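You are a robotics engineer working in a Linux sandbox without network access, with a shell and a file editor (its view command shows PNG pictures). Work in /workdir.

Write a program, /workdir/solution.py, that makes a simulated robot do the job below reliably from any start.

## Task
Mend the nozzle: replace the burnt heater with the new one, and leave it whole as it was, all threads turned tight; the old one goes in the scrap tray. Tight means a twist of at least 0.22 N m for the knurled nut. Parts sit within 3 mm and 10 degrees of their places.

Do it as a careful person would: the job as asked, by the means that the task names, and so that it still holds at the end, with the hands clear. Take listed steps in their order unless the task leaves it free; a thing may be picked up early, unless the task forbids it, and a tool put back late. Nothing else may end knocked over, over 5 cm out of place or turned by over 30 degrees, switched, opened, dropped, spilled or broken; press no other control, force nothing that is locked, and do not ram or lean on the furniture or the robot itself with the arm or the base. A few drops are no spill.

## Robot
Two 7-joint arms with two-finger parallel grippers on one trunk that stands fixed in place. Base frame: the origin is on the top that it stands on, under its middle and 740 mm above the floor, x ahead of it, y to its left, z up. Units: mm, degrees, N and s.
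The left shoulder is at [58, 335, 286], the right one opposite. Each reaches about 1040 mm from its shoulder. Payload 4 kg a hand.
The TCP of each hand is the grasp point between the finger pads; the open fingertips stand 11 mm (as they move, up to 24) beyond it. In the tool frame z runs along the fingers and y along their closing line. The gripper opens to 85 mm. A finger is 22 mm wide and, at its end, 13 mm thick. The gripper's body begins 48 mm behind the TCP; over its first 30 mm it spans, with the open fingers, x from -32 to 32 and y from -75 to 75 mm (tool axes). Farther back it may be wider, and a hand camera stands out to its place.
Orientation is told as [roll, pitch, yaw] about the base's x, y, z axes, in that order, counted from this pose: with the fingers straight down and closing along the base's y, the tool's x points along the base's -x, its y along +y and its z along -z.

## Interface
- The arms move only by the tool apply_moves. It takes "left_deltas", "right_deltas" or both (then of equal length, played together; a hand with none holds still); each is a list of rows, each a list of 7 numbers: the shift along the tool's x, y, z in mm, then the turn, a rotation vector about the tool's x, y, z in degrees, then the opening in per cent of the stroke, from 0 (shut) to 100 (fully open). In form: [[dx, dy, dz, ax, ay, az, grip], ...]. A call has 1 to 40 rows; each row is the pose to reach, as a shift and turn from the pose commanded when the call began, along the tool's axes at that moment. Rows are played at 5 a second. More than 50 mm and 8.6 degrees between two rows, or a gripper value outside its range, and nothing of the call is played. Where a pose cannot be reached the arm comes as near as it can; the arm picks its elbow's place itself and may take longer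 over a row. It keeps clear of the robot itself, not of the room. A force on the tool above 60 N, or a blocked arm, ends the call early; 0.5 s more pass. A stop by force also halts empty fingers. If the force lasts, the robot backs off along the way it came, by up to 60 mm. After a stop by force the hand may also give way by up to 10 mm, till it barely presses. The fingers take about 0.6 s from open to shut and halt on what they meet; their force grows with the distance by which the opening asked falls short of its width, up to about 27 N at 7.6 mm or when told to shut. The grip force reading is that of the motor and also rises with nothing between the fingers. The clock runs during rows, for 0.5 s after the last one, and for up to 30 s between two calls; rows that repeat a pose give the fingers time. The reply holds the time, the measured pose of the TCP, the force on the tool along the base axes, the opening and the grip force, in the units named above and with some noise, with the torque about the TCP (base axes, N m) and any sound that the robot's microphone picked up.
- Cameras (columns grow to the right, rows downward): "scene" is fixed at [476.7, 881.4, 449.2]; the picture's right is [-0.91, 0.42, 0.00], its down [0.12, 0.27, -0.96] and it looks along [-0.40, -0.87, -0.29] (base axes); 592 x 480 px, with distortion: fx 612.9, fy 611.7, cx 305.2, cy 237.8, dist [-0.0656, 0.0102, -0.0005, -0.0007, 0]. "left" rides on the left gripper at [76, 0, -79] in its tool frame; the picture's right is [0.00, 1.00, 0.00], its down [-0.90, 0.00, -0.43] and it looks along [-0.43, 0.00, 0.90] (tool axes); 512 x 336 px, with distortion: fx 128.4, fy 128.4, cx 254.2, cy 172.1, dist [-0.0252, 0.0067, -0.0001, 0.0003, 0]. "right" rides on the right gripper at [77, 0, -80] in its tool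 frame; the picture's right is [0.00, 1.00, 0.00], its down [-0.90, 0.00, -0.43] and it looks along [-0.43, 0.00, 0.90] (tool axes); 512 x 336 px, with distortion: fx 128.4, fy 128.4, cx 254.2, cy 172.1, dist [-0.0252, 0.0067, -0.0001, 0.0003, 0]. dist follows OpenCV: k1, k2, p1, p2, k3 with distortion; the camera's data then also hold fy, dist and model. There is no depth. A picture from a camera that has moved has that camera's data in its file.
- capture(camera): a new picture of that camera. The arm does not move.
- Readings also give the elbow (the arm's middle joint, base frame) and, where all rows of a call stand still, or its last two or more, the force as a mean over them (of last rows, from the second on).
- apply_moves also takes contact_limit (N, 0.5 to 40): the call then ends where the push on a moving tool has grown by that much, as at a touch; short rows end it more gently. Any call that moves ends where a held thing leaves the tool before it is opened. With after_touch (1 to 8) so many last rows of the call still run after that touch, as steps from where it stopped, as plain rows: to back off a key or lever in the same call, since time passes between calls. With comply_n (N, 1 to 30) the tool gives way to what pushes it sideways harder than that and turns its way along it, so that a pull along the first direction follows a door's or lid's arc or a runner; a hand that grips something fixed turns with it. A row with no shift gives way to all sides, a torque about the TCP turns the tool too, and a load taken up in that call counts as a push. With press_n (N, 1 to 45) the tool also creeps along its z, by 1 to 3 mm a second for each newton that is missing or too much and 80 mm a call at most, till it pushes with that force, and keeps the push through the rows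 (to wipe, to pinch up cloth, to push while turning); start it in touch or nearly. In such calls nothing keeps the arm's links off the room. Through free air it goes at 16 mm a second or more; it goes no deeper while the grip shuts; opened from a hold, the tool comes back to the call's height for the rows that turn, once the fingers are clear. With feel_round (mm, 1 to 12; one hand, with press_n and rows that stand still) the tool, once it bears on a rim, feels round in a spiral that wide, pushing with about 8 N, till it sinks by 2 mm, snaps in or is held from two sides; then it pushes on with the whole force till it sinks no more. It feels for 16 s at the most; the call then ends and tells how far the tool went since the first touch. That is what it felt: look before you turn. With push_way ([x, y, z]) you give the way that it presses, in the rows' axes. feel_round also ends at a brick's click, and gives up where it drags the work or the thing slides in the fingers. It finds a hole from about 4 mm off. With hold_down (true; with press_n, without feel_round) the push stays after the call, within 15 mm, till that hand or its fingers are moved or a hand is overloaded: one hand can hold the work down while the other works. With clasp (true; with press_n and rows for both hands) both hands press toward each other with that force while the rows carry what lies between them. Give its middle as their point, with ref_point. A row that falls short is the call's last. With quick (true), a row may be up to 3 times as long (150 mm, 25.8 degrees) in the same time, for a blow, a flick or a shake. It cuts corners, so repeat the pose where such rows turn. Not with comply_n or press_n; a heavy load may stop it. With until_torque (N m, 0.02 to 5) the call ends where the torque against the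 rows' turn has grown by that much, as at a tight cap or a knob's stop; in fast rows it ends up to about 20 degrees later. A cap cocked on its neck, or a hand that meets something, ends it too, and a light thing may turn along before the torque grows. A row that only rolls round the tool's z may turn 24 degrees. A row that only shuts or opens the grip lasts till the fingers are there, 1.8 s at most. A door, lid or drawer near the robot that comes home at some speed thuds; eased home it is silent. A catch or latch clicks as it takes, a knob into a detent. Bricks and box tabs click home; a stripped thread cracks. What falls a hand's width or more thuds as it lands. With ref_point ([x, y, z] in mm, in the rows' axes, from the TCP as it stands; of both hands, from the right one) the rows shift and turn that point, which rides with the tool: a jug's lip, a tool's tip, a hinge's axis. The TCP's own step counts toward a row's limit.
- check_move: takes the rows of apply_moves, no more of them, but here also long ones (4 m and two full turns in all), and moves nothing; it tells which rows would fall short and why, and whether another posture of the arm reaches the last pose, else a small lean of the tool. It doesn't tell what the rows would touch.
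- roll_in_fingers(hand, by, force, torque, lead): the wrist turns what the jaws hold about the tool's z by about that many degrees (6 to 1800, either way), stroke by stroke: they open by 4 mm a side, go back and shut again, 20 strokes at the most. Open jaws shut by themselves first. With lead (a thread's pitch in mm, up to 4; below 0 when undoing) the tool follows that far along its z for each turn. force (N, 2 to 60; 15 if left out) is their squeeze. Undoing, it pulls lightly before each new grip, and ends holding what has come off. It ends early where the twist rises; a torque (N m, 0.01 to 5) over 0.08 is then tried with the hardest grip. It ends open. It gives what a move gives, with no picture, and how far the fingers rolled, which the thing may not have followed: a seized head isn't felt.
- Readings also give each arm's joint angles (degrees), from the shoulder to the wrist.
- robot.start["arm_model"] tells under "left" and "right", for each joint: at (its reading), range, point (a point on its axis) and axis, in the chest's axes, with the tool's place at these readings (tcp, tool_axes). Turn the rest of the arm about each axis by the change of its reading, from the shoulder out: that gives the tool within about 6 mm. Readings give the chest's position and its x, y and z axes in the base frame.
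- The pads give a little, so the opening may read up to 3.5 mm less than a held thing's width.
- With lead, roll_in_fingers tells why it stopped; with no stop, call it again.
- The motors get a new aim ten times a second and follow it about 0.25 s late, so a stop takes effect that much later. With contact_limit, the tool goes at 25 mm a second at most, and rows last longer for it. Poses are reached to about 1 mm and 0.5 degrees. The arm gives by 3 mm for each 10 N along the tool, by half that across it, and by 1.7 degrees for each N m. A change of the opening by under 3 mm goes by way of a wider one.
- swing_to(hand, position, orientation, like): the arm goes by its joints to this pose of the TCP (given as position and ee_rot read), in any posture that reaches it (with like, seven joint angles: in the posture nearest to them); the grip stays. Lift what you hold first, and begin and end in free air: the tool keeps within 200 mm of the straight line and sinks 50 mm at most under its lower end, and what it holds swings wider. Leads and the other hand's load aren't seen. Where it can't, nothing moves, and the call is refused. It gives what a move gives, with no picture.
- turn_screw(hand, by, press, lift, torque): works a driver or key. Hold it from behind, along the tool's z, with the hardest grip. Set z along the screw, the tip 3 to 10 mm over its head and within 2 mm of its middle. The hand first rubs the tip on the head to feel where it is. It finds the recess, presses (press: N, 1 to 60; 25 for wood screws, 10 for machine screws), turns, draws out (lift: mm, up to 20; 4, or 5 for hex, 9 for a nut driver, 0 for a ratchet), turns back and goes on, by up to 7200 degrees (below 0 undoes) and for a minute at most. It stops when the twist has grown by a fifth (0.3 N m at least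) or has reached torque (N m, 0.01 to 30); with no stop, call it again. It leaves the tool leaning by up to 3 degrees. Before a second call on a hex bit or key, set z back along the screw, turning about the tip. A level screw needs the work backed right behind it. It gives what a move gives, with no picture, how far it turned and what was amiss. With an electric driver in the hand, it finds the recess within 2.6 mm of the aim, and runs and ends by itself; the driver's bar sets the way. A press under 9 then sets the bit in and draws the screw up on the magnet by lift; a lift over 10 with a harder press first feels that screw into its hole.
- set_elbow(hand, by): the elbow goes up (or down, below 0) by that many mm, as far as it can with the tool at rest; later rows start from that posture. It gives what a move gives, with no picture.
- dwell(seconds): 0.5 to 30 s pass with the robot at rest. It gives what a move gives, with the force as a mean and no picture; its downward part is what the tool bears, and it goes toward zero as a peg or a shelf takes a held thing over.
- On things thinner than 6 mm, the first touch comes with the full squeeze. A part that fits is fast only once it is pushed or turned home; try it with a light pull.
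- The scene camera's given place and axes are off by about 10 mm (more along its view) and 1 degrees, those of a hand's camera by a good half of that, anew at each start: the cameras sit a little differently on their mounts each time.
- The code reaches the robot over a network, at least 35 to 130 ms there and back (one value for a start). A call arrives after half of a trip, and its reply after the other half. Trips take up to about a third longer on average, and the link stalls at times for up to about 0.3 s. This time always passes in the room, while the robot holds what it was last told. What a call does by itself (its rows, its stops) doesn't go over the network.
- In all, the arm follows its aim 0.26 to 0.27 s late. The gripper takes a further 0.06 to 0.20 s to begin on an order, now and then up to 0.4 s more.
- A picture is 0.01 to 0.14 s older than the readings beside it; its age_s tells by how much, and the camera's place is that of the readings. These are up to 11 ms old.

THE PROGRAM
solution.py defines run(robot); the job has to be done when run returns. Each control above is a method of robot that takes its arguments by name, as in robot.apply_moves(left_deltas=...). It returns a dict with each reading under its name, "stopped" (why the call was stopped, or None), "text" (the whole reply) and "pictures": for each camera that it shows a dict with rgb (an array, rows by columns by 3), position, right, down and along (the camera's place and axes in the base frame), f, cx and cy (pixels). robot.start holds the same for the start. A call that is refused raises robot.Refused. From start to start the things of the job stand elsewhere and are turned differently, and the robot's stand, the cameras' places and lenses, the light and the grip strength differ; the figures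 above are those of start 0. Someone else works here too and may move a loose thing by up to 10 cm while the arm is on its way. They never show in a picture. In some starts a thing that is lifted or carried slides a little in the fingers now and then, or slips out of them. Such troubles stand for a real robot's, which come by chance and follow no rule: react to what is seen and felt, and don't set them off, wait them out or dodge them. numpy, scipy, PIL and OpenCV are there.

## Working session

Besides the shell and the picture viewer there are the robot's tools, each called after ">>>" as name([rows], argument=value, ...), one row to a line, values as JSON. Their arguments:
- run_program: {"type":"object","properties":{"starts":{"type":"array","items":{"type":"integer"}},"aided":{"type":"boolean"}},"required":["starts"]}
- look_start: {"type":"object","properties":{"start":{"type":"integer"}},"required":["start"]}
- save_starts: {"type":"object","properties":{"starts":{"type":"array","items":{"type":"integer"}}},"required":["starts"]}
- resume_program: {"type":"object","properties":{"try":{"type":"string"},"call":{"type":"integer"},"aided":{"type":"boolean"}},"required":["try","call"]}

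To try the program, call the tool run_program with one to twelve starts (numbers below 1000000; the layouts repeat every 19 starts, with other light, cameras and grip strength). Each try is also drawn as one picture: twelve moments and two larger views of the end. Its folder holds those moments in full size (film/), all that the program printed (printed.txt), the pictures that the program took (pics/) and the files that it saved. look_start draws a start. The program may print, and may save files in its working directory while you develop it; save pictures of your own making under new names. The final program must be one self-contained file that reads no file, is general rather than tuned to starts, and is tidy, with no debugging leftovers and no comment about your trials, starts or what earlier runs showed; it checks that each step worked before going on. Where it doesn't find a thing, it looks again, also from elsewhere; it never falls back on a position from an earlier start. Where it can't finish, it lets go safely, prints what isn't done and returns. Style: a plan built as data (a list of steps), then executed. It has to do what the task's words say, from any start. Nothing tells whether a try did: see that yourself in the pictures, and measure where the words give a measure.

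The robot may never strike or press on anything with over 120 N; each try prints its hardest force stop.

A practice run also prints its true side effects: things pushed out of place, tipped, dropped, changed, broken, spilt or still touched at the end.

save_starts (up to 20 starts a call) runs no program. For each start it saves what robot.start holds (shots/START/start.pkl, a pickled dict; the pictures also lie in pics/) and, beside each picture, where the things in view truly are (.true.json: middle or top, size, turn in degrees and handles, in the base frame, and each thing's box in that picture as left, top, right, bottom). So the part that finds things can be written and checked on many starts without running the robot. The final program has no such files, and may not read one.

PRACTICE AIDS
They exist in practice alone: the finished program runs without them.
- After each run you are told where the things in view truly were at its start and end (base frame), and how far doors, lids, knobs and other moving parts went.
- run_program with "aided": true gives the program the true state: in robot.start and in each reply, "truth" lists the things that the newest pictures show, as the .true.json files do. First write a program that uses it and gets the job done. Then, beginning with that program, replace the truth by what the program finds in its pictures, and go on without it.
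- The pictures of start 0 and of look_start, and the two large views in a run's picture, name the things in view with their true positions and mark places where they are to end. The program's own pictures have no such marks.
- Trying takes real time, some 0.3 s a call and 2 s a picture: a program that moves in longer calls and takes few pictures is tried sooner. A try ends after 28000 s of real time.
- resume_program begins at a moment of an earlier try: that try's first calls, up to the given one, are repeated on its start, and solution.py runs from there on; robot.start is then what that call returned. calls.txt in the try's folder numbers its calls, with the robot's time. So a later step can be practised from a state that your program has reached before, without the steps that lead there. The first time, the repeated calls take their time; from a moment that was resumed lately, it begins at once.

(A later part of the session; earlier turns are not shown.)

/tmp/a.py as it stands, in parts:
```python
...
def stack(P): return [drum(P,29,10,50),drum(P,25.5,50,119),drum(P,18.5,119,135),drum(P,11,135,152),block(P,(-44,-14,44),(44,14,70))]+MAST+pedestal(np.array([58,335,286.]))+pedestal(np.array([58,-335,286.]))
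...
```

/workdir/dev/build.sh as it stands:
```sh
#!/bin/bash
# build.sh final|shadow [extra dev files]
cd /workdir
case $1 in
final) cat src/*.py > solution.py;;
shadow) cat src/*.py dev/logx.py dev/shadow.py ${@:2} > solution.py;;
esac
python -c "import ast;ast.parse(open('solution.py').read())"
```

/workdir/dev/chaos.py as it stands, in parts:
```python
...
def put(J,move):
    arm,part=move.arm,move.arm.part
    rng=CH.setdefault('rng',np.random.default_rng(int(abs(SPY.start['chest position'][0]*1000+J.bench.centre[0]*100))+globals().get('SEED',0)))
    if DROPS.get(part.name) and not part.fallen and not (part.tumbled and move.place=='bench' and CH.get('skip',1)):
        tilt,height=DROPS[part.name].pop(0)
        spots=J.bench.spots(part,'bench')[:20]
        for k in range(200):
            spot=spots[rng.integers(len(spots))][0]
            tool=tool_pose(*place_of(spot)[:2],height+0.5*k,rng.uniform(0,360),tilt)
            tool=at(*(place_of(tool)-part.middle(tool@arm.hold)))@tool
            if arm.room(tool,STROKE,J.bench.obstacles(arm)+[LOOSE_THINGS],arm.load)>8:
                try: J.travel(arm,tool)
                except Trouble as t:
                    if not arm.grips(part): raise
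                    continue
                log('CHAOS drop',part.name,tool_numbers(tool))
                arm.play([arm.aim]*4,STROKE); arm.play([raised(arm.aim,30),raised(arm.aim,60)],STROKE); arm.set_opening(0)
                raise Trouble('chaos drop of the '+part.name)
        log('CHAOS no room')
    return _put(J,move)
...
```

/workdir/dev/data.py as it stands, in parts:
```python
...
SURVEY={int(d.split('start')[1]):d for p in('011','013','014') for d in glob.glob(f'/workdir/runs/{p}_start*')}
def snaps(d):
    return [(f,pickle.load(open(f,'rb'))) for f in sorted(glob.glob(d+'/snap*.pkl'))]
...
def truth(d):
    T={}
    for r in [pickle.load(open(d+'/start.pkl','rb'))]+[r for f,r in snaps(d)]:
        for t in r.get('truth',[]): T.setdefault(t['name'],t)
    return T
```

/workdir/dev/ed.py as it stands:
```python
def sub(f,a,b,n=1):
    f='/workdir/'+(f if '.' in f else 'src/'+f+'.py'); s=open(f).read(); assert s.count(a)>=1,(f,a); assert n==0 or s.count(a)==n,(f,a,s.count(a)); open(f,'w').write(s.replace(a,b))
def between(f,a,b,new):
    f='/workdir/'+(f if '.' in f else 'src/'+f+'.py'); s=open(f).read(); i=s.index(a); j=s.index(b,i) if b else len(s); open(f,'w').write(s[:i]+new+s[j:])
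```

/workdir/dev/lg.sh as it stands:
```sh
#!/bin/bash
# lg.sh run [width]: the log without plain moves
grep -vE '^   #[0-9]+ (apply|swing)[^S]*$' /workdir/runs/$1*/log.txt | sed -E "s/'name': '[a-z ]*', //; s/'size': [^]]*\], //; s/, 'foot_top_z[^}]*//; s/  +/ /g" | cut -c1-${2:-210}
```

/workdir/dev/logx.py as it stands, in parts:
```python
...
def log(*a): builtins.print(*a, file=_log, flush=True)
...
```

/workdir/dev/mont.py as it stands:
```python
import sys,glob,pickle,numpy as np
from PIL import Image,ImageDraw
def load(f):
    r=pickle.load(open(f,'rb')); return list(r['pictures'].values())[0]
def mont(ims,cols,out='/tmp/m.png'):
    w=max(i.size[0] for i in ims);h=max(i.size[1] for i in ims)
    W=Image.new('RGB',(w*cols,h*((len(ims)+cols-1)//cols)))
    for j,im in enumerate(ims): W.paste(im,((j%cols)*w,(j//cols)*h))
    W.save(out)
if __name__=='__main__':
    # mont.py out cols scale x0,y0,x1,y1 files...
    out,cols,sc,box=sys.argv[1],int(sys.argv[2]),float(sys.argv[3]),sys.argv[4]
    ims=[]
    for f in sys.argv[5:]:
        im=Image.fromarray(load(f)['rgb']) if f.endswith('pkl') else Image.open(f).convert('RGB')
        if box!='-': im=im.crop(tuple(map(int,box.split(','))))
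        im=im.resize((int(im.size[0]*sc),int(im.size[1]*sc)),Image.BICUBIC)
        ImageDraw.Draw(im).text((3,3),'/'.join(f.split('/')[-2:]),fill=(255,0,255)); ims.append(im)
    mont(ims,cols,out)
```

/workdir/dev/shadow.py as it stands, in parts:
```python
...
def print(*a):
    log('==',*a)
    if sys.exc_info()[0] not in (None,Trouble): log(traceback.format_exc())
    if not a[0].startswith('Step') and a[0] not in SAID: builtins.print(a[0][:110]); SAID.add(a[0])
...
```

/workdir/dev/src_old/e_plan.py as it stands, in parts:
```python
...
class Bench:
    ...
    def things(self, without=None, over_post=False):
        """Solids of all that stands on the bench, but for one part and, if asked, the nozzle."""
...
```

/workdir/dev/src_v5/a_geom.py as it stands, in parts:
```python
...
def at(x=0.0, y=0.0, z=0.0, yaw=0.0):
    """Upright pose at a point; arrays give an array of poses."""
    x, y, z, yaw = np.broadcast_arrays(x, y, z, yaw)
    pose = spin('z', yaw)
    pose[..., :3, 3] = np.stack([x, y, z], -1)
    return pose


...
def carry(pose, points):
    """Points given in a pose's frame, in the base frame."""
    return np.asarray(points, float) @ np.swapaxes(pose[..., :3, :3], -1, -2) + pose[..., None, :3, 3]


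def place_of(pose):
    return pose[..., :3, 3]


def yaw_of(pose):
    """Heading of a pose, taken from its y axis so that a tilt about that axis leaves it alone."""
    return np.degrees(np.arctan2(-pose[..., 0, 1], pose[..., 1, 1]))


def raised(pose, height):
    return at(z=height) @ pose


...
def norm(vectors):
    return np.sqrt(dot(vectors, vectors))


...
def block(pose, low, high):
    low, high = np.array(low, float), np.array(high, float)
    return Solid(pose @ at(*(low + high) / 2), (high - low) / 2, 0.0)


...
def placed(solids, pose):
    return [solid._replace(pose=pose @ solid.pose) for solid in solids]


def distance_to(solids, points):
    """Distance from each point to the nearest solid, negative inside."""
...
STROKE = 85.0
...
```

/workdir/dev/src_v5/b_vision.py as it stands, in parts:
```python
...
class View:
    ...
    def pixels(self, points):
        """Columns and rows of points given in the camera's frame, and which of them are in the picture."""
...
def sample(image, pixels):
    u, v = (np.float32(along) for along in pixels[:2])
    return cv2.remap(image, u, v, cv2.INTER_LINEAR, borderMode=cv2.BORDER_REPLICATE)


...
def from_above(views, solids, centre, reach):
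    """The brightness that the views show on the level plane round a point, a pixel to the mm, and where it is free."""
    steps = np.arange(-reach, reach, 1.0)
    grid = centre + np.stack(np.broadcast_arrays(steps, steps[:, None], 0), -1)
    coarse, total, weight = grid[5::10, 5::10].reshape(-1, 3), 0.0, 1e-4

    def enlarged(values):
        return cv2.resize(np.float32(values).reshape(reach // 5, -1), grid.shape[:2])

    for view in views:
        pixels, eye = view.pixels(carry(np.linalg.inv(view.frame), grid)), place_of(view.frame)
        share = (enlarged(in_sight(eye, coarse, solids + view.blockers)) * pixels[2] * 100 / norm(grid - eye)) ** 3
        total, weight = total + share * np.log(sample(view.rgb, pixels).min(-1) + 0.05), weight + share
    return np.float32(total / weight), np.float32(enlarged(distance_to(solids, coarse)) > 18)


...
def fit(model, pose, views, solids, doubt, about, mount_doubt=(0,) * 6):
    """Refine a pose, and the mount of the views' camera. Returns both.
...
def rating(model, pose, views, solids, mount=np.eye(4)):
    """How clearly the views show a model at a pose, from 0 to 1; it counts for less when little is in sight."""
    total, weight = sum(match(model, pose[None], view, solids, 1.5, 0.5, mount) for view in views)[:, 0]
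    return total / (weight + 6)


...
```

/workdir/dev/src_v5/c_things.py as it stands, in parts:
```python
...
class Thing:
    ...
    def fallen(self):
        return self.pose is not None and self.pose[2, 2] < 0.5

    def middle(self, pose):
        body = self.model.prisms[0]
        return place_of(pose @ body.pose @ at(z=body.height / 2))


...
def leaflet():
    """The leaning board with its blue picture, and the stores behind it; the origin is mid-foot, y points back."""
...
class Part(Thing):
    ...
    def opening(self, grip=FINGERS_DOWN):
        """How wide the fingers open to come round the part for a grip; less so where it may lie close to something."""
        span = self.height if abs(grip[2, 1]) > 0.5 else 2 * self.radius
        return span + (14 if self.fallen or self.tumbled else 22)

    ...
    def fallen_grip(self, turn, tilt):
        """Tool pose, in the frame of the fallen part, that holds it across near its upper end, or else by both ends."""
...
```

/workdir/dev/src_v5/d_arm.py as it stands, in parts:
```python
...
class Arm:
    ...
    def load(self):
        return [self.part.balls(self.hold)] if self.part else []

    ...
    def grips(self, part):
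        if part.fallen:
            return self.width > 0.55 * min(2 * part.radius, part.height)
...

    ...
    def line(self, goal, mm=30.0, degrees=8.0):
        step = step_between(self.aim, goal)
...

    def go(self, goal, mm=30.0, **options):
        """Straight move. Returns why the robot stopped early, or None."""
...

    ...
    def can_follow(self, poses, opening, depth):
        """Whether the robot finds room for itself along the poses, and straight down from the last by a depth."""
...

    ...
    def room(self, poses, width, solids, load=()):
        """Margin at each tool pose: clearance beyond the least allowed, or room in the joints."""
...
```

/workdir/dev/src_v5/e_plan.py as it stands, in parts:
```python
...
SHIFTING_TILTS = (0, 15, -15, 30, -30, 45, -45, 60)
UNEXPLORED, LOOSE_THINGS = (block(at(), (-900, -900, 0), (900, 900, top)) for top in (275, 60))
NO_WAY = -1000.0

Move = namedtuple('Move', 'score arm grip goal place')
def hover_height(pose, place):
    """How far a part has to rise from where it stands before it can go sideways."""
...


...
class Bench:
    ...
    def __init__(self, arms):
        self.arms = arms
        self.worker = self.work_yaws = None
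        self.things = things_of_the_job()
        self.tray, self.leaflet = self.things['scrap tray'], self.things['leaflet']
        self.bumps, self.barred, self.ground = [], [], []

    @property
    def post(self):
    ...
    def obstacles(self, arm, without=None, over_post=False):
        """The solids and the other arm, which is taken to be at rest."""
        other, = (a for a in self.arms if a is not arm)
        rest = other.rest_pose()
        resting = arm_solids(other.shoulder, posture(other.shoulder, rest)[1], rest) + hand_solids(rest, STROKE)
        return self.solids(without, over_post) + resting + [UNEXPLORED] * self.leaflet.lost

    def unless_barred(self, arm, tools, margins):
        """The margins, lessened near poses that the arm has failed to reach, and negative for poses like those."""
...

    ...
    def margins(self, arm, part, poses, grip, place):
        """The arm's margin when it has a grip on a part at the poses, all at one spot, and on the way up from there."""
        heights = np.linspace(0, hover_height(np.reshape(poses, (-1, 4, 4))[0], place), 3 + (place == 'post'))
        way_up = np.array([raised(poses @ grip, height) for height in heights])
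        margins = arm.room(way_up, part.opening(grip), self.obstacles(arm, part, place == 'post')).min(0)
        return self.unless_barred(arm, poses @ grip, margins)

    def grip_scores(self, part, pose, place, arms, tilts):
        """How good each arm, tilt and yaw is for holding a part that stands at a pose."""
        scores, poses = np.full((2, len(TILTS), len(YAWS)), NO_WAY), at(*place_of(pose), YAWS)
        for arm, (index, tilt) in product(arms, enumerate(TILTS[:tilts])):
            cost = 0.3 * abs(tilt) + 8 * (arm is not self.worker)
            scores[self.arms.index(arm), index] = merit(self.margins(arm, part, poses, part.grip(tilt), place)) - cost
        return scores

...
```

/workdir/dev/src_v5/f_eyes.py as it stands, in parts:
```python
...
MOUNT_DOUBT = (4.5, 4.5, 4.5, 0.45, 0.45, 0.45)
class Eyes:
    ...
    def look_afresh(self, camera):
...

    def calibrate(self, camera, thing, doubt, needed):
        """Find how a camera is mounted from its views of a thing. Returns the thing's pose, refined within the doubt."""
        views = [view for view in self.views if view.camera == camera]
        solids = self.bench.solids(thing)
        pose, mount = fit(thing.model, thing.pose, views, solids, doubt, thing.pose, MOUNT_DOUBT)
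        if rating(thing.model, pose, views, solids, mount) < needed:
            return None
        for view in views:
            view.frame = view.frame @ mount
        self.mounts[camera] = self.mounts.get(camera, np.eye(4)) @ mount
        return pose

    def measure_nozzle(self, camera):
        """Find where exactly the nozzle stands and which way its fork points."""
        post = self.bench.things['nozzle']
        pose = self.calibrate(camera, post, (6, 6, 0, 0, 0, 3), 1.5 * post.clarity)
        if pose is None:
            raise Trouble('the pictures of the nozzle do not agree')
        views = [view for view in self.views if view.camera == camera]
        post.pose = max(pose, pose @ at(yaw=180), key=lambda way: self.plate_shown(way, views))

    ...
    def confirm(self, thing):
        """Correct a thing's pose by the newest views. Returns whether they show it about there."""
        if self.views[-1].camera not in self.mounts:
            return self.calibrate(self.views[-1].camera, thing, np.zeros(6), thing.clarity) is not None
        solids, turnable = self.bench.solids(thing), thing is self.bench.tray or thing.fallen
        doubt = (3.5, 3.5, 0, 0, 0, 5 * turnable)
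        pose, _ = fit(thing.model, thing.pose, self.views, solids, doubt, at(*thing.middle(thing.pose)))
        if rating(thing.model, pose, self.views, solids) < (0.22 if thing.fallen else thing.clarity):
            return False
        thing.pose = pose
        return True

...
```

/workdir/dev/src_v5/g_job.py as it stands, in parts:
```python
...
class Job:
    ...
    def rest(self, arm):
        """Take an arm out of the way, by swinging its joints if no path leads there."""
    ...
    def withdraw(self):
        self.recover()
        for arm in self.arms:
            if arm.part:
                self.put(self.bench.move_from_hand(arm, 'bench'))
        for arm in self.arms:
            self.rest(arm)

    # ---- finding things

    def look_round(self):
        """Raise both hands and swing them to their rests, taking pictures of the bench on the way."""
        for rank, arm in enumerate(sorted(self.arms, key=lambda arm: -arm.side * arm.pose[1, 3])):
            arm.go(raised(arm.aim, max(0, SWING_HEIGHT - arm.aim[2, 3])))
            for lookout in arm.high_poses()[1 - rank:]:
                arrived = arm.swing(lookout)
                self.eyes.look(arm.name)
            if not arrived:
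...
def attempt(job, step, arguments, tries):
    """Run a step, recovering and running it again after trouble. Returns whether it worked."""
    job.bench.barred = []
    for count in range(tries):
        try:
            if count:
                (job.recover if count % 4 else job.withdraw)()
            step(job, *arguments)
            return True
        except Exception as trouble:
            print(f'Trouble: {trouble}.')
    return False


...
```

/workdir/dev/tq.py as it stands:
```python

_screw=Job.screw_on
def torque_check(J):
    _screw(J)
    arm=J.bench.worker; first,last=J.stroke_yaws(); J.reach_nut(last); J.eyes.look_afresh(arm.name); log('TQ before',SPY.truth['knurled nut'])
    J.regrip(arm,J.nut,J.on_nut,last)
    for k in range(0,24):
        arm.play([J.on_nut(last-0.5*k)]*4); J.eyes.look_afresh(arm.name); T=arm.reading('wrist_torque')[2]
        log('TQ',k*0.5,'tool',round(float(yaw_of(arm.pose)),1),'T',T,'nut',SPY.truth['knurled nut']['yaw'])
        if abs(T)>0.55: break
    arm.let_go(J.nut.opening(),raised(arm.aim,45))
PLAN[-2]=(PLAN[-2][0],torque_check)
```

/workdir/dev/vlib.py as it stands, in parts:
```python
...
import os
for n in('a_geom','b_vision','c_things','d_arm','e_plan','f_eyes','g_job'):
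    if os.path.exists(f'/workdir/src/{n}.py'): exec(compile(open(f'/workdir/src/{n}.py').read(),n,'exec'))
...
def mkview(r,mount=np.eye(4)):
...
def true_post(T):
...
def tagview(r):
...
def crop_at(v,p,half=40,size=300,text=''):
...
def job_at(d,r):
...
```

View /workdir/runs/034_start205/film.png

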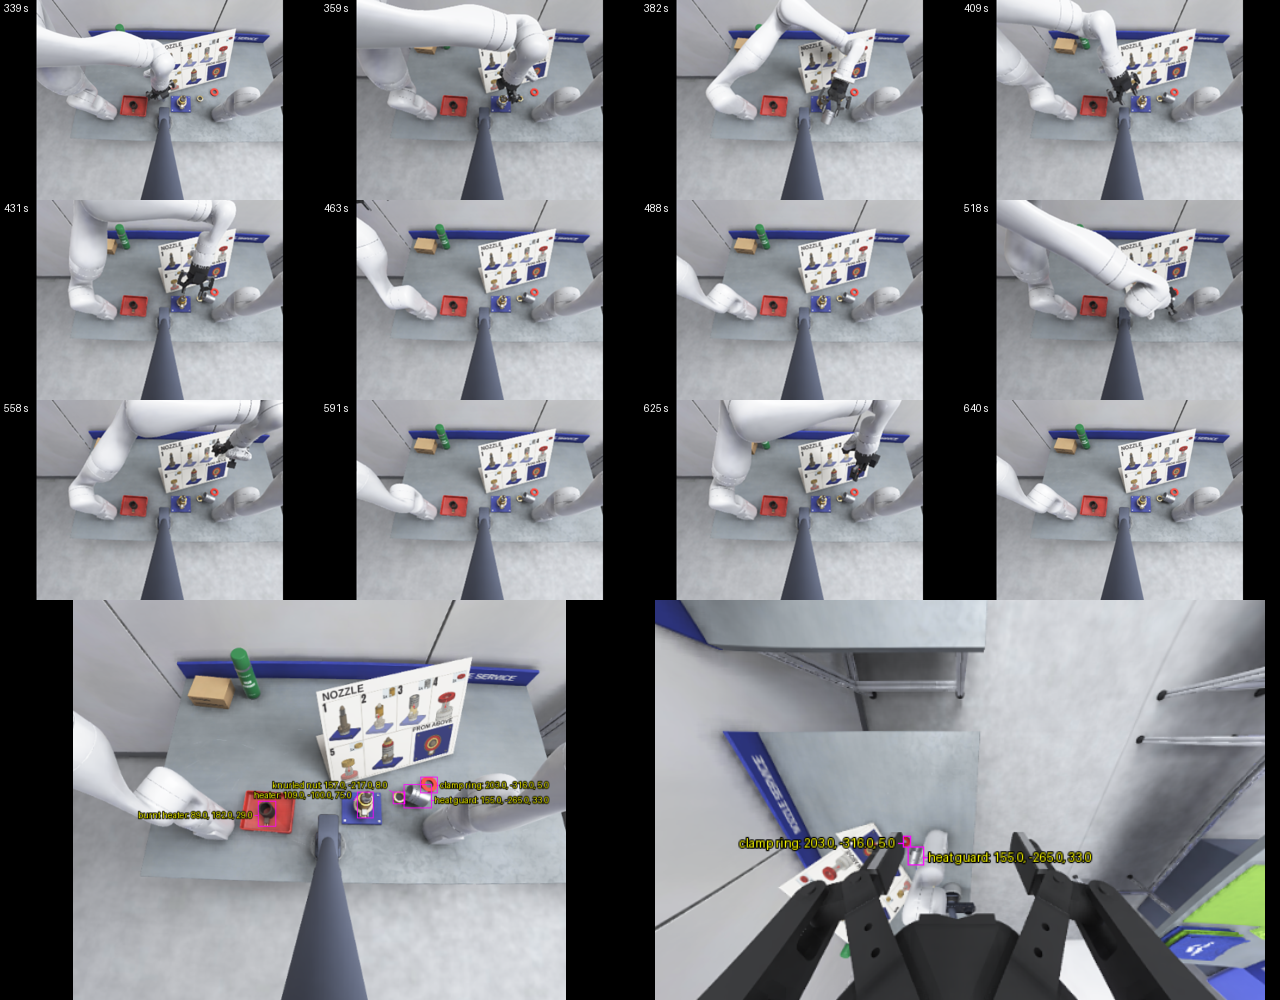

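```bash
cd /workdir && cat dev/map.py dev/data.py | head -60; grep -n "#20[01] \|#19[89] " runs/034_start205/log.txt | cut -c1-220; ls runs/034_start205 runs/034_start205/film | head -60
```

```text
# top view of a layout with spots
def drawmap(J,extra=(),out='/tmp/m.png',sc=0.9):
    B=J.bench; xs,ys=np.meshgrid(np.arange(520,-380,-3.),np.arange(560,-560,-3.),indexing='ij'); im=np.full(xs.shape+(3,),255,np.uint8)
    for z,c in((250,(220,220,255)),(100,(180,180,255)),(3,(90,90,90))):
        im[distance_to(B.solids(),np.stack([xs,ys,0*xs+z],-1))<0]=c
    im=Image.fromarray(im).resize((xs.shape[1]*2,xs.shape[0]*2)); d=ImageDraw.Draw(im); f=lambda p:((560-p[1])/1.5,(520-p[0])/1.5)
    H=B.outline()[:,0]; d.line([f(p) for p in list(H)+[H[0]]],fill=(0,160,0))
    for p,c,t in extra: x,y=f(p); d.ellipse([x-3,y-3,x+3,y+3],fill=c); d.text((x+4,y-4),t,fill=c)
    return im
import glob,pickle,os,numpy as np
SURVEY={int(d.split('start')[1]):d for p in('011','013','014') for d in glob.glob(f'/workdir/runs/{p}_start*')}
def snaps(d):
    return [(f,pickle.load(open(f,'rb'))) for f in sorted(glob.glob(d+'/snap*.pkl'))]
def pic(r): return list(r['pictures'].items())[0]
def truth(d):
    T={}
    for r in [pickle.load(open(d+'/start.pkl','rb'))]+[r for f,r in snaps(d)]:
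        for t in r.get('truth',[]): T.setdefault(t['name'],t)
    return T
81:   #198 apply l t544/259 p[298.7 -285.5 251.6] r[-0.3 -15.1 -10.0] F[0.05 0.1 -0.22] T0.01 w65.0 q[70 48 -15 47 25 81 108]  {'head pan tilt': [0.8 71.8]}
82:   #199 snap011_left
87:   #201 apply l t564/291 p[575.9 123.9 358.5] r[-1.7 -2.4 70.3] F[-0.2 -0.3 0.5] T-0.02 w85.4 q[21 34 -5 50 5 94 85] STOP 26: the arm was blocked (hand on something outside) {'head pan tilt': [0.8 71.8] 'stops so far'
runs/034_start205:
calls.txt
film
film.png
log.txt
pics
printed.txt
snap000_left.pkl
snap001_left.pkl
snap002_left.pkl
snap003_left.pkl
snap004_left.pkl
snap005_left.pkl
snap006_left.pkl
snap007_right.pkl
snap008_left.pkl
snap009_left.pkl
snap010_left.pkl
snap011_left.pkl
snap012_right.pkl
snap013_left.pkl
snap014_left.pkl
solution.py
start.pkl
states.pkl

runs/034_start205/film:
00_339s.png
01_359s.png
02_382s.png
03_409s.png
04_431s.png
05_463s.png
06_488s.png
07_518s.png
08_558s.png
09_591s.png
10_625s.png
11_640s.png
```

```bash
cd /workdir && export OMP_NUM_THREADS=1 && cat > dev/t.py <<'EOF'
exec(open('/workdir/dev/vlib.py').read())
ims=[]
for s in range(19):
    d=SURVEY[s]; S=snaps(d); V=[mkview(r) for f,r in S]; T=truth(d); P=true_post(T)
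    st=np.arange(-900,900,5.); 
    # plate frame: rows = -x (back) at the top
    g=np.stack(np.broadcast_arrays(st[:280,None],st[None],0),-1); G=carry(P,g.reshape(-1,3)).reshape(g.shape)
    acc=[]
    for v in V:
        if v.camera=='scene' or place_of(v.frame)[2]<400: continue
        px=v.pixels(carry(np.linalg.inv(v.frame),G)); im=sample(v.picture['rgb'],px).astype(float); im[~px[2]|(px[1]>200)]=np.nan; acc.append(im)
    im=np.nan_to_num(np.nanmedian(acc,0)).astype(np.uint8); im=Image.fromarray(im); dr=ImageDraw.Draw(im)
    for x in(-600,-500,0,160): dr.line([(0,(x+900)/5),(20,(x+900)/5)],fill=(255,0,0))
    dr.line([(0,(-540+900)/5),(360,(-540+900)/5)],fill=(255,255,0))
    dr.text((2,2),f'{s} {place_of(P)[:2]} {yaw_of(P):.0f} lf {T["leaflet"]["yaw"] if "leaflet" in T else 0}',fill=(255,0,255)); ims.append(im)
W=Image.new('RGB',(360*5,280*4))
for k,im in enumerate(ims): W.paste(im,(k%5*360,k//5*280))
W.save('/tmp/m.png')
EOF
python dev/t.py 2>&1 | tail -3
```

```text
/workdir/dev/t.py:12: RuntimeWarning: All-NaN slice encountered
  im=np.nan_to_num(np.nanmedian(acc,0)).astype(np.uint8); im=Image.fromarray(im); dr=ImageDraw.Draw(im)
```

View /tmp/m.png

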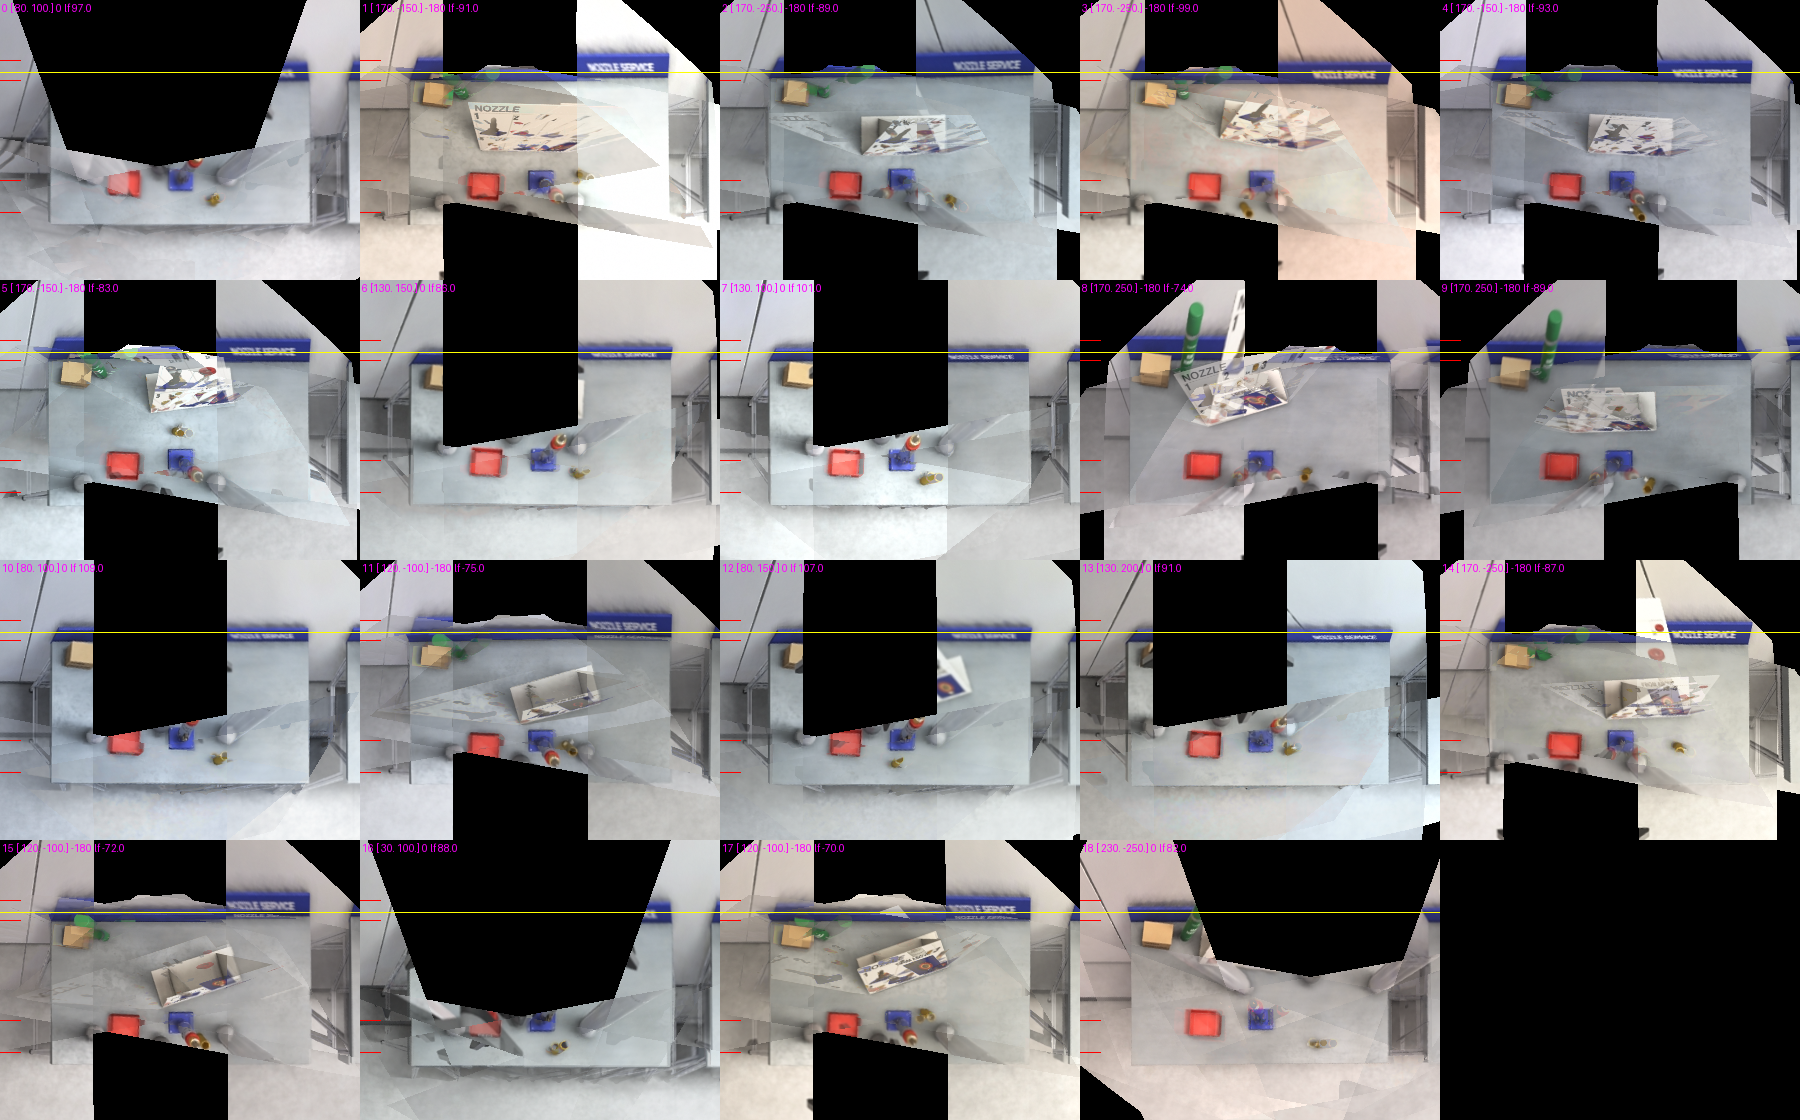

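```bash
cd /workdir && cat dev/ed.py && cat > dev/t.py <<'EOF'
exec(open('/workdir/dev/ed.py').read())
sub('e_plan',"NO_WAY = -1000.0\n","WALLS = [block(at(yaw=turn), (510, -1500, 0), (900, 1500, 1500)) for turn in (0, 180)]  # as seen from the post\nNO_WAY = -1000.0\n")
sub('e_plan','''        """The solids and the other arm, which is taken to be at rest."""''','''        """The solids, the walls and the other arm, which is taken to be at rest."""''')
sub('e_plan','''        return self.solids(without, over_post) + resting + [UNEXPLORED] * self.leaflet.lost''','''        walls = [] if self.post is None else placed(WALLS, self.post)
        return self.solids(without, over_post) + resting + walls + [UNEXPLORED] * self.leaflet.lost''')
sub('b_vision','''    return np.float32(total / weight), np.float32(enlarged(distance_to(solids, coarse)) > 18)''','''    gaps = np.minimum(distance_to(solids, coarse), distance_to(solids, coarse * (1, 1, 0.5)))
    return np.float32(total / weight), np.float32(enlarged(gaps) > 21)''')
between('f_eyes','    def calibrate(','    def measure_nozzle(','''    def calibrate(self, camera, thing, doubt):
        """Find how a camera is mounted from its views of a thing. Returns the thing's pose, refined within the doubt."""
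        views = [view for view in self.views if view.camera == camera]
        solids = self.bench.solids(thing)
        pose, mount = fit(thing.model, thing.pose, views, solids, doubt, thing.pose, MOUNT_DOUBT)
        if not thing.shows(rating(thing.model, pose, views, solids, mount) / (1 + 0.5 * any(doubt))):
            return None
        for view in views:
            view.frame = view.frame @ mount
        if not thing.fallen:
            self.mounts[camera] = self.mounts.get(camera, np.eye(4)) @ mount
        return pose

''')
EOF
sed -n 1,20p dev/fake.py | cut -c1-200
```

```text
def sub(f,a,b,n=1):
    f='/workdir/'+(f if '.' in f else 'src/'+f+'.py'); s=open(f).read(); assert s.count(a)>=1,(f,a); assert n==0 or s.count(a)==n,(f,a,s.count(a)); open(f,'w').write(s.replace(a,b))
def between(f,a,b,new):
    f='/workdir/'+(f if '.' in f else 'src/'+f+'.py'); s=open(f).read(); i=s.index(a); j=s.index(b,i) if b else len(s); open(f,'w').write(s[:i]+new+s[j:])
# kinematic stand-in for the robot, with true poses for eyes: checks the job's logic and planning offline
exec(open('/workdir/dev/vlib.py').read())
TN={'scrap tray':'scrap tray','leaflet':'leaflet','nozzle':'knurled nut','new heater':'heater'}
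def true_pose(T,n):
    t=T[TN[n]]
    if n=='scrap tray': return at(*t.get('top',t.get('centre'))[:2],0,t['yaw'])
    if n=='leaflet': return at(*t['centre'][:2],0,t['yaw'])@at(0,-96.5,0)
    return at(*t['centre'][:2],0,t['yaw']-90)@at(-11.5*(n=='new heater'))
class R:
    Refused=KeyError
def setup(s,verbose=False):
    d=SURVEY[s]; T=truth(d); r=R(); r.start=pickle.load(open(d+'/start.pkl','rb')); J=Job(r); J.rows=0; J.T=T
    Arm.pose=property(lambda a:a.aim); Arm.width=property(lambda a:a.opening); Arm.grips=lambda a,p:True; Arm.can_follow=lambda *a:True
    def play(a,poses,openings=None,**k):
        a.rows(poses,0); a.aim=poses[-1]; J.rows+=len(poses)+2.5
        if openings is not None: a.opening=float(np.ravel(openings)[-1]) or 41.
        if 'until_torque' in k and J.undone<50: a.aim=poses[0]; return 'stop'
        if k.get('contact_limit')==5 and J.undone<1440: return 'stop'
    Arm.play=play; Arm.reading=lambda a,w,f=READING:np.array([0,0,999.]) if w=='elbow' else np.ones(7) if w=='joint angles' else f(a,w)
    for a in J.arms: a.aim=a.rest_pose()
```

```bash
cd /workdir && cat > dev/t.py <<'EOF'
exec(open('/workdir/dev/ed.py').read())
sub('e_plan',"NO_WAY = -1000.0\n","WALLS = [block(at(yaw=turn), (510, -1500, 0), (900, 1500, 1500)) for turn in (0, 180)]  # as seen from the post\nNO_WAY = -1000.0\n")
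sub('e_plan','''        """The solids and the other arm, which is taken to be at rest."""''','''        """The solids, the walls and the other arm, which is taken to be at rest."""''')
sub('e_plan','''        return self.solids(without, over_post) + resting + [UNEXPLORED] * self.leaflet.lost''','''        walls = [] if self.post is None else placed(WALLS, self.post)
        return self.solids(without, over_post) + resting + walls + [UNEXPLORED] * self.leaflet.lost''')
sub('b_vision','''    return np.float32(total / weight), np.float32(enlarged(distance_to(solids, coarse)) > 18)''','''    gaps = np.minimum(distance_to(solids, coarse), distance_to(solids, coarse * (1, 1, 0.5)))
    return np.float32(total / weight), np.float32(enlarged(gaps) > 18)''')
sub('f_eyes','''        self.mounts[camera] = self.mounts.get(camera, np.eye(4)) @ mount
''','''        if not thing.fallen:
            self.mounts[camera] = self.mounts.get(camera, np.eye(4)) @ mount
''')
sub('f_eyes','''        if self.views[-1].camera not in self.mounts:
            return self.calibrate(self.views[-1].camera, thing, np.zeros(6), thing.clarity) is not None
''','''        camera, needed = self.views[-1].camera, 0.22 if thing.fallen else thing.clarity
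        if camera not in self.mounts:
            return self.calibrate(camera, thing, np.zeros(6), needed) is not None
''')
sub('f_eyes',"< (0.22 if thing.fallen else thing.clarity):","< needed:")
sub('g_job','''    # ---- finding things
''','''    def start_afresh(self):
        """Put down what the hands hold, take them away, and forget where fallen parts seemed to lie."""
        self.withdraw()
        for thing in self.bench.things.values():
            thing.lost |= thing.fallen
        self.eyes.look_afresh('scene')

    # ---- finding things
''')
sub('g_job',"(job.recover if count % 4 else job.withdraw)()","(job.recover if count % 4 else job.start_afresh)()")
sub('dev/chaos.py',"""                log('CHAOS drop'""","""                for dz in (120,100,80,60,40,20):
                    low=raised(tool,-dz)
                    if part.middle(low@arm.hold)[2]>55 and arm.room(at(z=np.linspace(0,-dz,6))@tool,STROKE,J.bench.obstacles(arm),arm.load).min()>8 and arm.can_follow([low],0,0):
                        arm.go(low,15); break
                log('CHAOS drop'""")
EOF
python dev/t.py; cat > dev/p5.py <<'EOF'
DROPS={'guard':[(70,100)],'nut':[(70,150)]}; SEED=1
EOF
bash dev/build.sh shadow dev/res.py dev/p5.py dev/chaos.py dev/tq.py
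```

```text
(no output)
```

>>> resume_program(try="029_start205", call=146, aided=true)

```text
start 205: the program ran to its end; ended at 486 s after 58 calls; force stops 0; side effects: none; picture: runs/035_start205/film.png
truly, at the start (base frame, mm): heater middle [32.0, -197.0, 25.0], turned -70.0 degrees; heat guard middle [120.0, -100.0, 80.0], turned -90.0 degrees; clamp ring middle [120.0, -100.0, 115.0], turned -90.0 degrees; knurled nut middle [120.0, -100.0, 126.0], turned -90.0 degrees; burnt heater middle [108.0, -100.0, 75.0], turned -90.0 degrees; scrap tray top [100.0, 180.0, 4.0], turned -93.0 degrees; leaflet middle [343.0, -181.0, 133.0], turned -72.0 degrees
truly, at the end (base frame, mm): heater middle [109.0, -100.0, 75.0], turned -89.0 degrees; heat guard middle [122.0, -101.0, 80.0], turned -88.0 degrees; clamp ring middle [120.0, -99.0, 115.0], turned -90.0 degrees; knurled nut middle [255.0, -269.0, 18.0], turned 65.0 degrees; burnt heater middle [89.0, 182.0, 29.0], turned -92.0 degrees
Trouble: chaos drop of the nut.
Trouble: no arm has room to stand the nut up.
Trouble: can't multiply sequence by non-int of type 'numpy.bool'.
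Not done: screw the nut on tight; take the hands away.
```

```bash
cd /workdir; bash dev/lg.sh 035 260 | grep -v "== Step" | uniq | head -60
```

```text
 #148 snap000_left
lying_guard 0.23 mid [-84.3 -61.5 26. ] axis [0.73, -0.69, 0.0] 1.8s
locate guard lost hand glimpse=[120.1 -99.2 83.9] [0.19, 0.2, 0.25, 0.63] 2.8s
 #151 snap001_left
lying_guard 0.10 mid [ -86.1 -103. 26. ] axis [-0.77, 0.64, 0.0] 1.9s
locate guard at [120.1 -99.2 51.5] err [1.1 1.8 1.5] yaw -1.4 tilt 0.0/0 post glimpse=[120.1 -99.2 80.9] [0.31, 0.2, 0.31, 0.56] 4.0s
next_move left post score 25 put [120.1 -99.2 109. 110.2 0. ] 0.0s
CHAOS no room
 #160 snap002_left
check_hold guard at [121.2 -99.5 163.1] err [-0.8 1.5 2.1] yaw -2.7 tilt 0.3/0 change [ 0. 0. 0. 0. -0. -0.] [0.26, 0.4] 1.1s
 #162 apply l t382/50 p[121.4 -100.1 109.9] r[0.2 0.0 109.8] F[-0.6 0.9 -0.6] T-0.02 w50.7 q[91 31 14 106 -10 44 -2] STOP 28: touch {'head pan tilt': [0.8 71.8]}
lower guard above 1.5 5.7s
next_move left post score 25 put [120.1 -99.2 132.4 150. -0. ] 0.1s
 #166 snap003_left
confirm True ring at [ 203.9 -316.5 0. ] err [ 0.9 -0.5 -0.5] yaw -0.2 tilt 0.0/0 moved [-0. -1. 0.] [0.55] 0.2s
 #173 snap004_left
check_hold ring at [121.7 -98.3 164.9] err [ 0.7 -0.3 -0.6] yaw -0.4 tilt 0.4/0 change [ 0. 0. 0. 0. -0. 0.] [0.57, 0.57] 1.7s
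 #175 apply l t405/78 p[122.5 -99.1 159.7] r[0.3 -0.2 149.8] F[-0.2 -0.7 1.1] T-0.02 w52.2 q[98 27 24 103 -14 53 -38] STOP 8: touch {'head pan tilt': [0.8 71.8]}
lower ring above 24.6 3.0s
 #176 apply l t410/84 p[121.0 -99.8 134.5] r[-0.1 -0.3 149.8] F[-0.42 -0.15 1.37] T-0.04 w52.2 q[97 30 22 104 -15 50 -38] STOP 3: it sank and bears again or is held from two sides {'the left tool went since the first touch': [-1.2 -0.9 -24.9] 'head pan tilt': 
 #177 apply l t411/87 p[121.0 -99.6 134.5] r[-0.1 -0.3 149.8] F[-0.1 -0.5 -0.7] T0.02 w52.2 q[97 30 22 104 -15 50 -38] STOP 3: touch {'head pan tilt': [0.8 71.8]}
lower ring above -0.6 2.2s
next_move left post score 25 put [120.1 -99.2 149.8 110. -0. ] 0.1s
 #181 snap005_left
confirm True nut at [ 156.5 -220.2 0. ] err [ 0.5 -1.2 -0.5] yaw 5.0 tilt 0.0/0 moved [-0.9 -1.7 0. ] [0.48] 0.1s
 #188 set_e l t435/119 p[217.0 -328.7 245.4] r[-0.8 70.1 40.3] F[0.5 -0.5 0.1] T0.00 w35.8 q[46 55 -10 70 -68 72 122] {'head pan tilt': [0.8 71.8]}
CHAOS drop nut [ 215.7 -328.8 243.4 40.8 70. ]
== Trouble: chaos drop of the nut.
 #193 snap006_left
locate nut lost hand glimpse=[ 219.1 -492.2 18.5] [0.4, 0.33, 0.41] 2.0s
 #196 snap007_left
locate nut lost hand glimpse=None [0.25, 0.2, 0.16] 4.6s
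 #199 snap008_left
locate nut FALLEN mid=[ 255. -267.8 18.5] axis=[-0.9, 0.44, 0.0] truth={'centre': [255.0, -269.0, 18.0], 'yaw': 65.0, 'tilt': 90} bench glimpse=[ 255. -267.8 18.5] [0.46, 0.17, 0.46] 5.7s
== Trouble: no arm has room to stand the nut up.
 #204 snap009_scene
locate nut lost bench glimpse=[ 257.9 -274.9 18.5] [0.45, 0.45, 0.37] 1.6s
== Trouble: can't multiply sequence by non-int of type 'numpy.bool'.
Traceback (most recent call last):
 File "solution.py", line 1611, in attempt
 step(job, *arguments)
 ~~~~^^^^^^^^^^^^^^^^^
 File "solution.py", line 1782, in torque_check
 _screw(J)
 ~~~~~~^^^
 File "solution.py", line 1566, in screw_on
 self.bring('nut', 'post')
 ~~~~~~~~~~^^^^^^^^^^^^^^^
 File "solution.py", line 1386, in bring
 self.seek(thing.name)
 ~~~~~~~~~^^^^^^^^^^^^
 File "solution.py", line 1352, in seek
 self.look_at(around, distance)
 ~~~~~~~~~~~~^^^^^^^^^^^^^^^^^^
 File "solution.py", line 1333, in look_at
 move = self.bench.lookout(target, distance, [place_of(view.frame) for view in self.eyes.views], arms)
 File "solution.py", line 913, in lookout
 margins = arm.room(tools, arm.clear_width, self.obstacles(arm) + [LOOSE_THINGS], arm.load)
 ~~~~~~~~~~~~~~^^^^^
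 File "solution.py", line 893, in obstacles
```

```bash
cd /workdir && export OMP_NUM_THREADS=1 && cat > dev/t.py <<'EOF'
exec(open('/workdir/dev/ed.py').read())
sub('c_things',"return self.pose is not None and self.pose[2, 2] < 0.5","return self.pose is not None and bool(self.pose[2, 2] < 0.5)")
exec(open('/workdir/dev/vlib.py').read())
d='/workdir/runs/035_start205'
r=pickle.load(open(d+'/snap009_scene.pkl','rb')); J=job_at(d,r); B=J.bench; B.worker=J.arms[0]
n=B.things['nut']; n.lost=False; print(n.pose, n.place, distance_to(B.solids(n),n.middle(n.pose)))
for arm in J.arms:
  for turn in (0,90,180,270):
    print(arm.name,turn,[round(float(B.margins(arm,n,n.pose,n.fallen_grip(turn,t),'bench')),1) for t in SHIFTING_TILTS])
print(SHIFTING_TILTS)
r=pickle.load(open(d+'/snap008_left.pkl','rb')); v=tagview(r); crop_at(v,n.middle(n.pose),50,600).save('/tmp/m.png')
EOF
python dev/t.py
```

```text
[[  -0.     -0.44   -0.9   261.2 ]
 [   0.     -0.9     0.44 -270.84]
 [  -1.      0.      0.     18.5 ]
 [   0.      0.      0.      1.  ]] bench 15.451447
left 0 [-17.3, -12.9, -44.5, -11.9, -48.2, -10.8, -63.1, -29.3]
left 90 [-9.8, -3.7, -37.3, -38.2, -45.0, -38.4, -62.0, -48.9]
left 180 [-13.7, -24.7, -12.9, -40.8, -11.9, -63.1, -10.8, -89.9]
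left 270 [-9.2, -24.1, -3.7, -40.8, -38.2, -62.0, -38.4, -78.3]
right 0 [-17.3, -56.7, -44.5, -73.1, -48.2, -41.6, -63.1, -57.8]
right 90 [-14.7, -45.8, -37.3, -56.1, -45.0, -29.8, -62.0, -16.0]
right 180 [-15.6, -36.6, -56.7, -44.6, -73.1, -63.1, -41.6, -89.9]
right 270 [-14.7, -32.0, -45.8, -42.5, -56.1, -62.0, -29.8, -78.3]
(0, 15, -15, 30, -30, 45, -45, 60)
```

View /tmp/m.png

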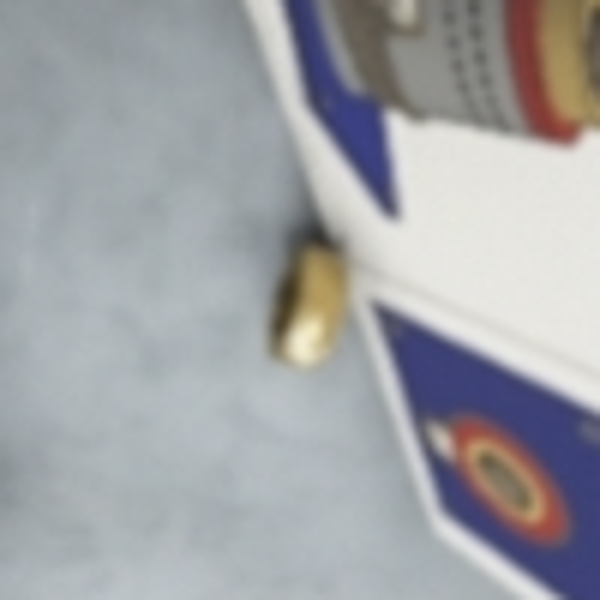

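```bash
cd /workdir && export OMP_NUM_THREADS=1 && cat > dev/t.py <<'EOF'
exec(open('/workdir/dev/ed.py').read())
sub('e_plan',"""        self.bumps, self.barred, self.ground = [], [], []
""","""        self.bumps, self.barred, self.ground = [], [], []
        self.slack = 0.0  # how much of the usual clearance may be given up to get at a part
""")
between('e_plan','        heights = np.linspace(0, hover_height(np.reshape','    def grip_scores(','''        spot = np.reshape(poses, (-1, 4, 4))[0]
        heights = np.linspace(0, hover_height(spot, place), 3 + (place == 'post'))
        way_up = np.array([raised(poses @ grip, height) for height in heights])
        margins = arm.room(way_up, part.opening(grip), self.obstacles(arm, part, place == 'post')).min(0)
        slack = self.slack * (place != 'post' and norm(place_of(spot - part.pose)) < 1)
        return self.unless_barred(arm, poses @ grip, margins + slack)

''')
sub('g_job','''        self.eyes.look_afresh('scene')
''','''        self.eyes.look_afresh('scene')
        self.bench.slack += 4
''')
sub('g_job','''"""Put down what the hands hold, take them away, and forget where fallen parts seemed to lie."""''','''"""Empty the hands and take them away, forget where fallen parts seemed to lie, and allow tighter grips."""''')
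sub('g_job',"    job.bench.barred = []\n","    job.bench.barred, job.bench.slack = [], 0.0\n")
EOF
python dev/t.py; cat > dev/p5.py <<'EOF'
DROPS={'guard':[(50,90),(50,90)],'nut':[(50,90)]}; SEED=2
EOF
bash dev/build.sh shadow dev/res.py dev/p5.py dev/chaos.py dev/tq.py
```

```text
(no output)
```

>>> resume_program(try="029_start205", call=146, aided=true)

```text
start 205: the program ran to its end; ended at 1607 s after 438 calls; force stops 0; side effects: none; picture: runs/036_start205/film.png
truly, at the start (base frame, mm): heater middle [32.0, -197.0, 25.0], turned -70.0 degrees; heat guard middle [120.0, -100.0, 80.0], turned -90.0 degrees; clamp ring middle [120.0, -100.0, 115.0], turned -90.0 degrees; knurled nut middle [120.0, -100.0, 126.0], turned -90.0 degrees; burnt heater middle [108.0, -100.0, 75.0], turned -90.0 degrees; scrap tray top [100.0, 180.0, 4.0], turned -93.0 degrees; leaflet middle [343.0, -181.0, 133.0], turned -72.0 degrees
truly, at the end (base frame, mm): heater middle [109.0, -100.0, 75.0], turned -89.0 degrees; heat guard middle [169.0, 26.0, 25.0], turned 4.0 degrees; clamp ring middle [209.0, -310.0, 5.0], turned -87.0 degrees; knurled nut middle [156.0, -219.0, 8.0], turned 125.0 degrees; burnt heater middle [89.0, 182.0, 29.0], turned -92.0 degrees; scrap tray top [100.0, 180.0, 4.0], turned -93.0 degrees
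Trouble: chaos drop of the guard.
Trouble: the guard is nowhere to be seen.
Trouble: the guard has shifted.
Trouble: the fingers missed the guard.
Trouble: the guard is not where it was.
Trouble: the left arm did not get there: there is no clear way.
Trouble: the left arm did not get there: the arm fell short.
Trouble: the guard did not come up: stopped in row 8 (right hand): the held thing left the tool; the commanded
Trouble: the right arm did not get there: there is no clear way.
Not done: refit the heat guard; refit the clamp ring; screw the nut on tight; take the hands away.
```

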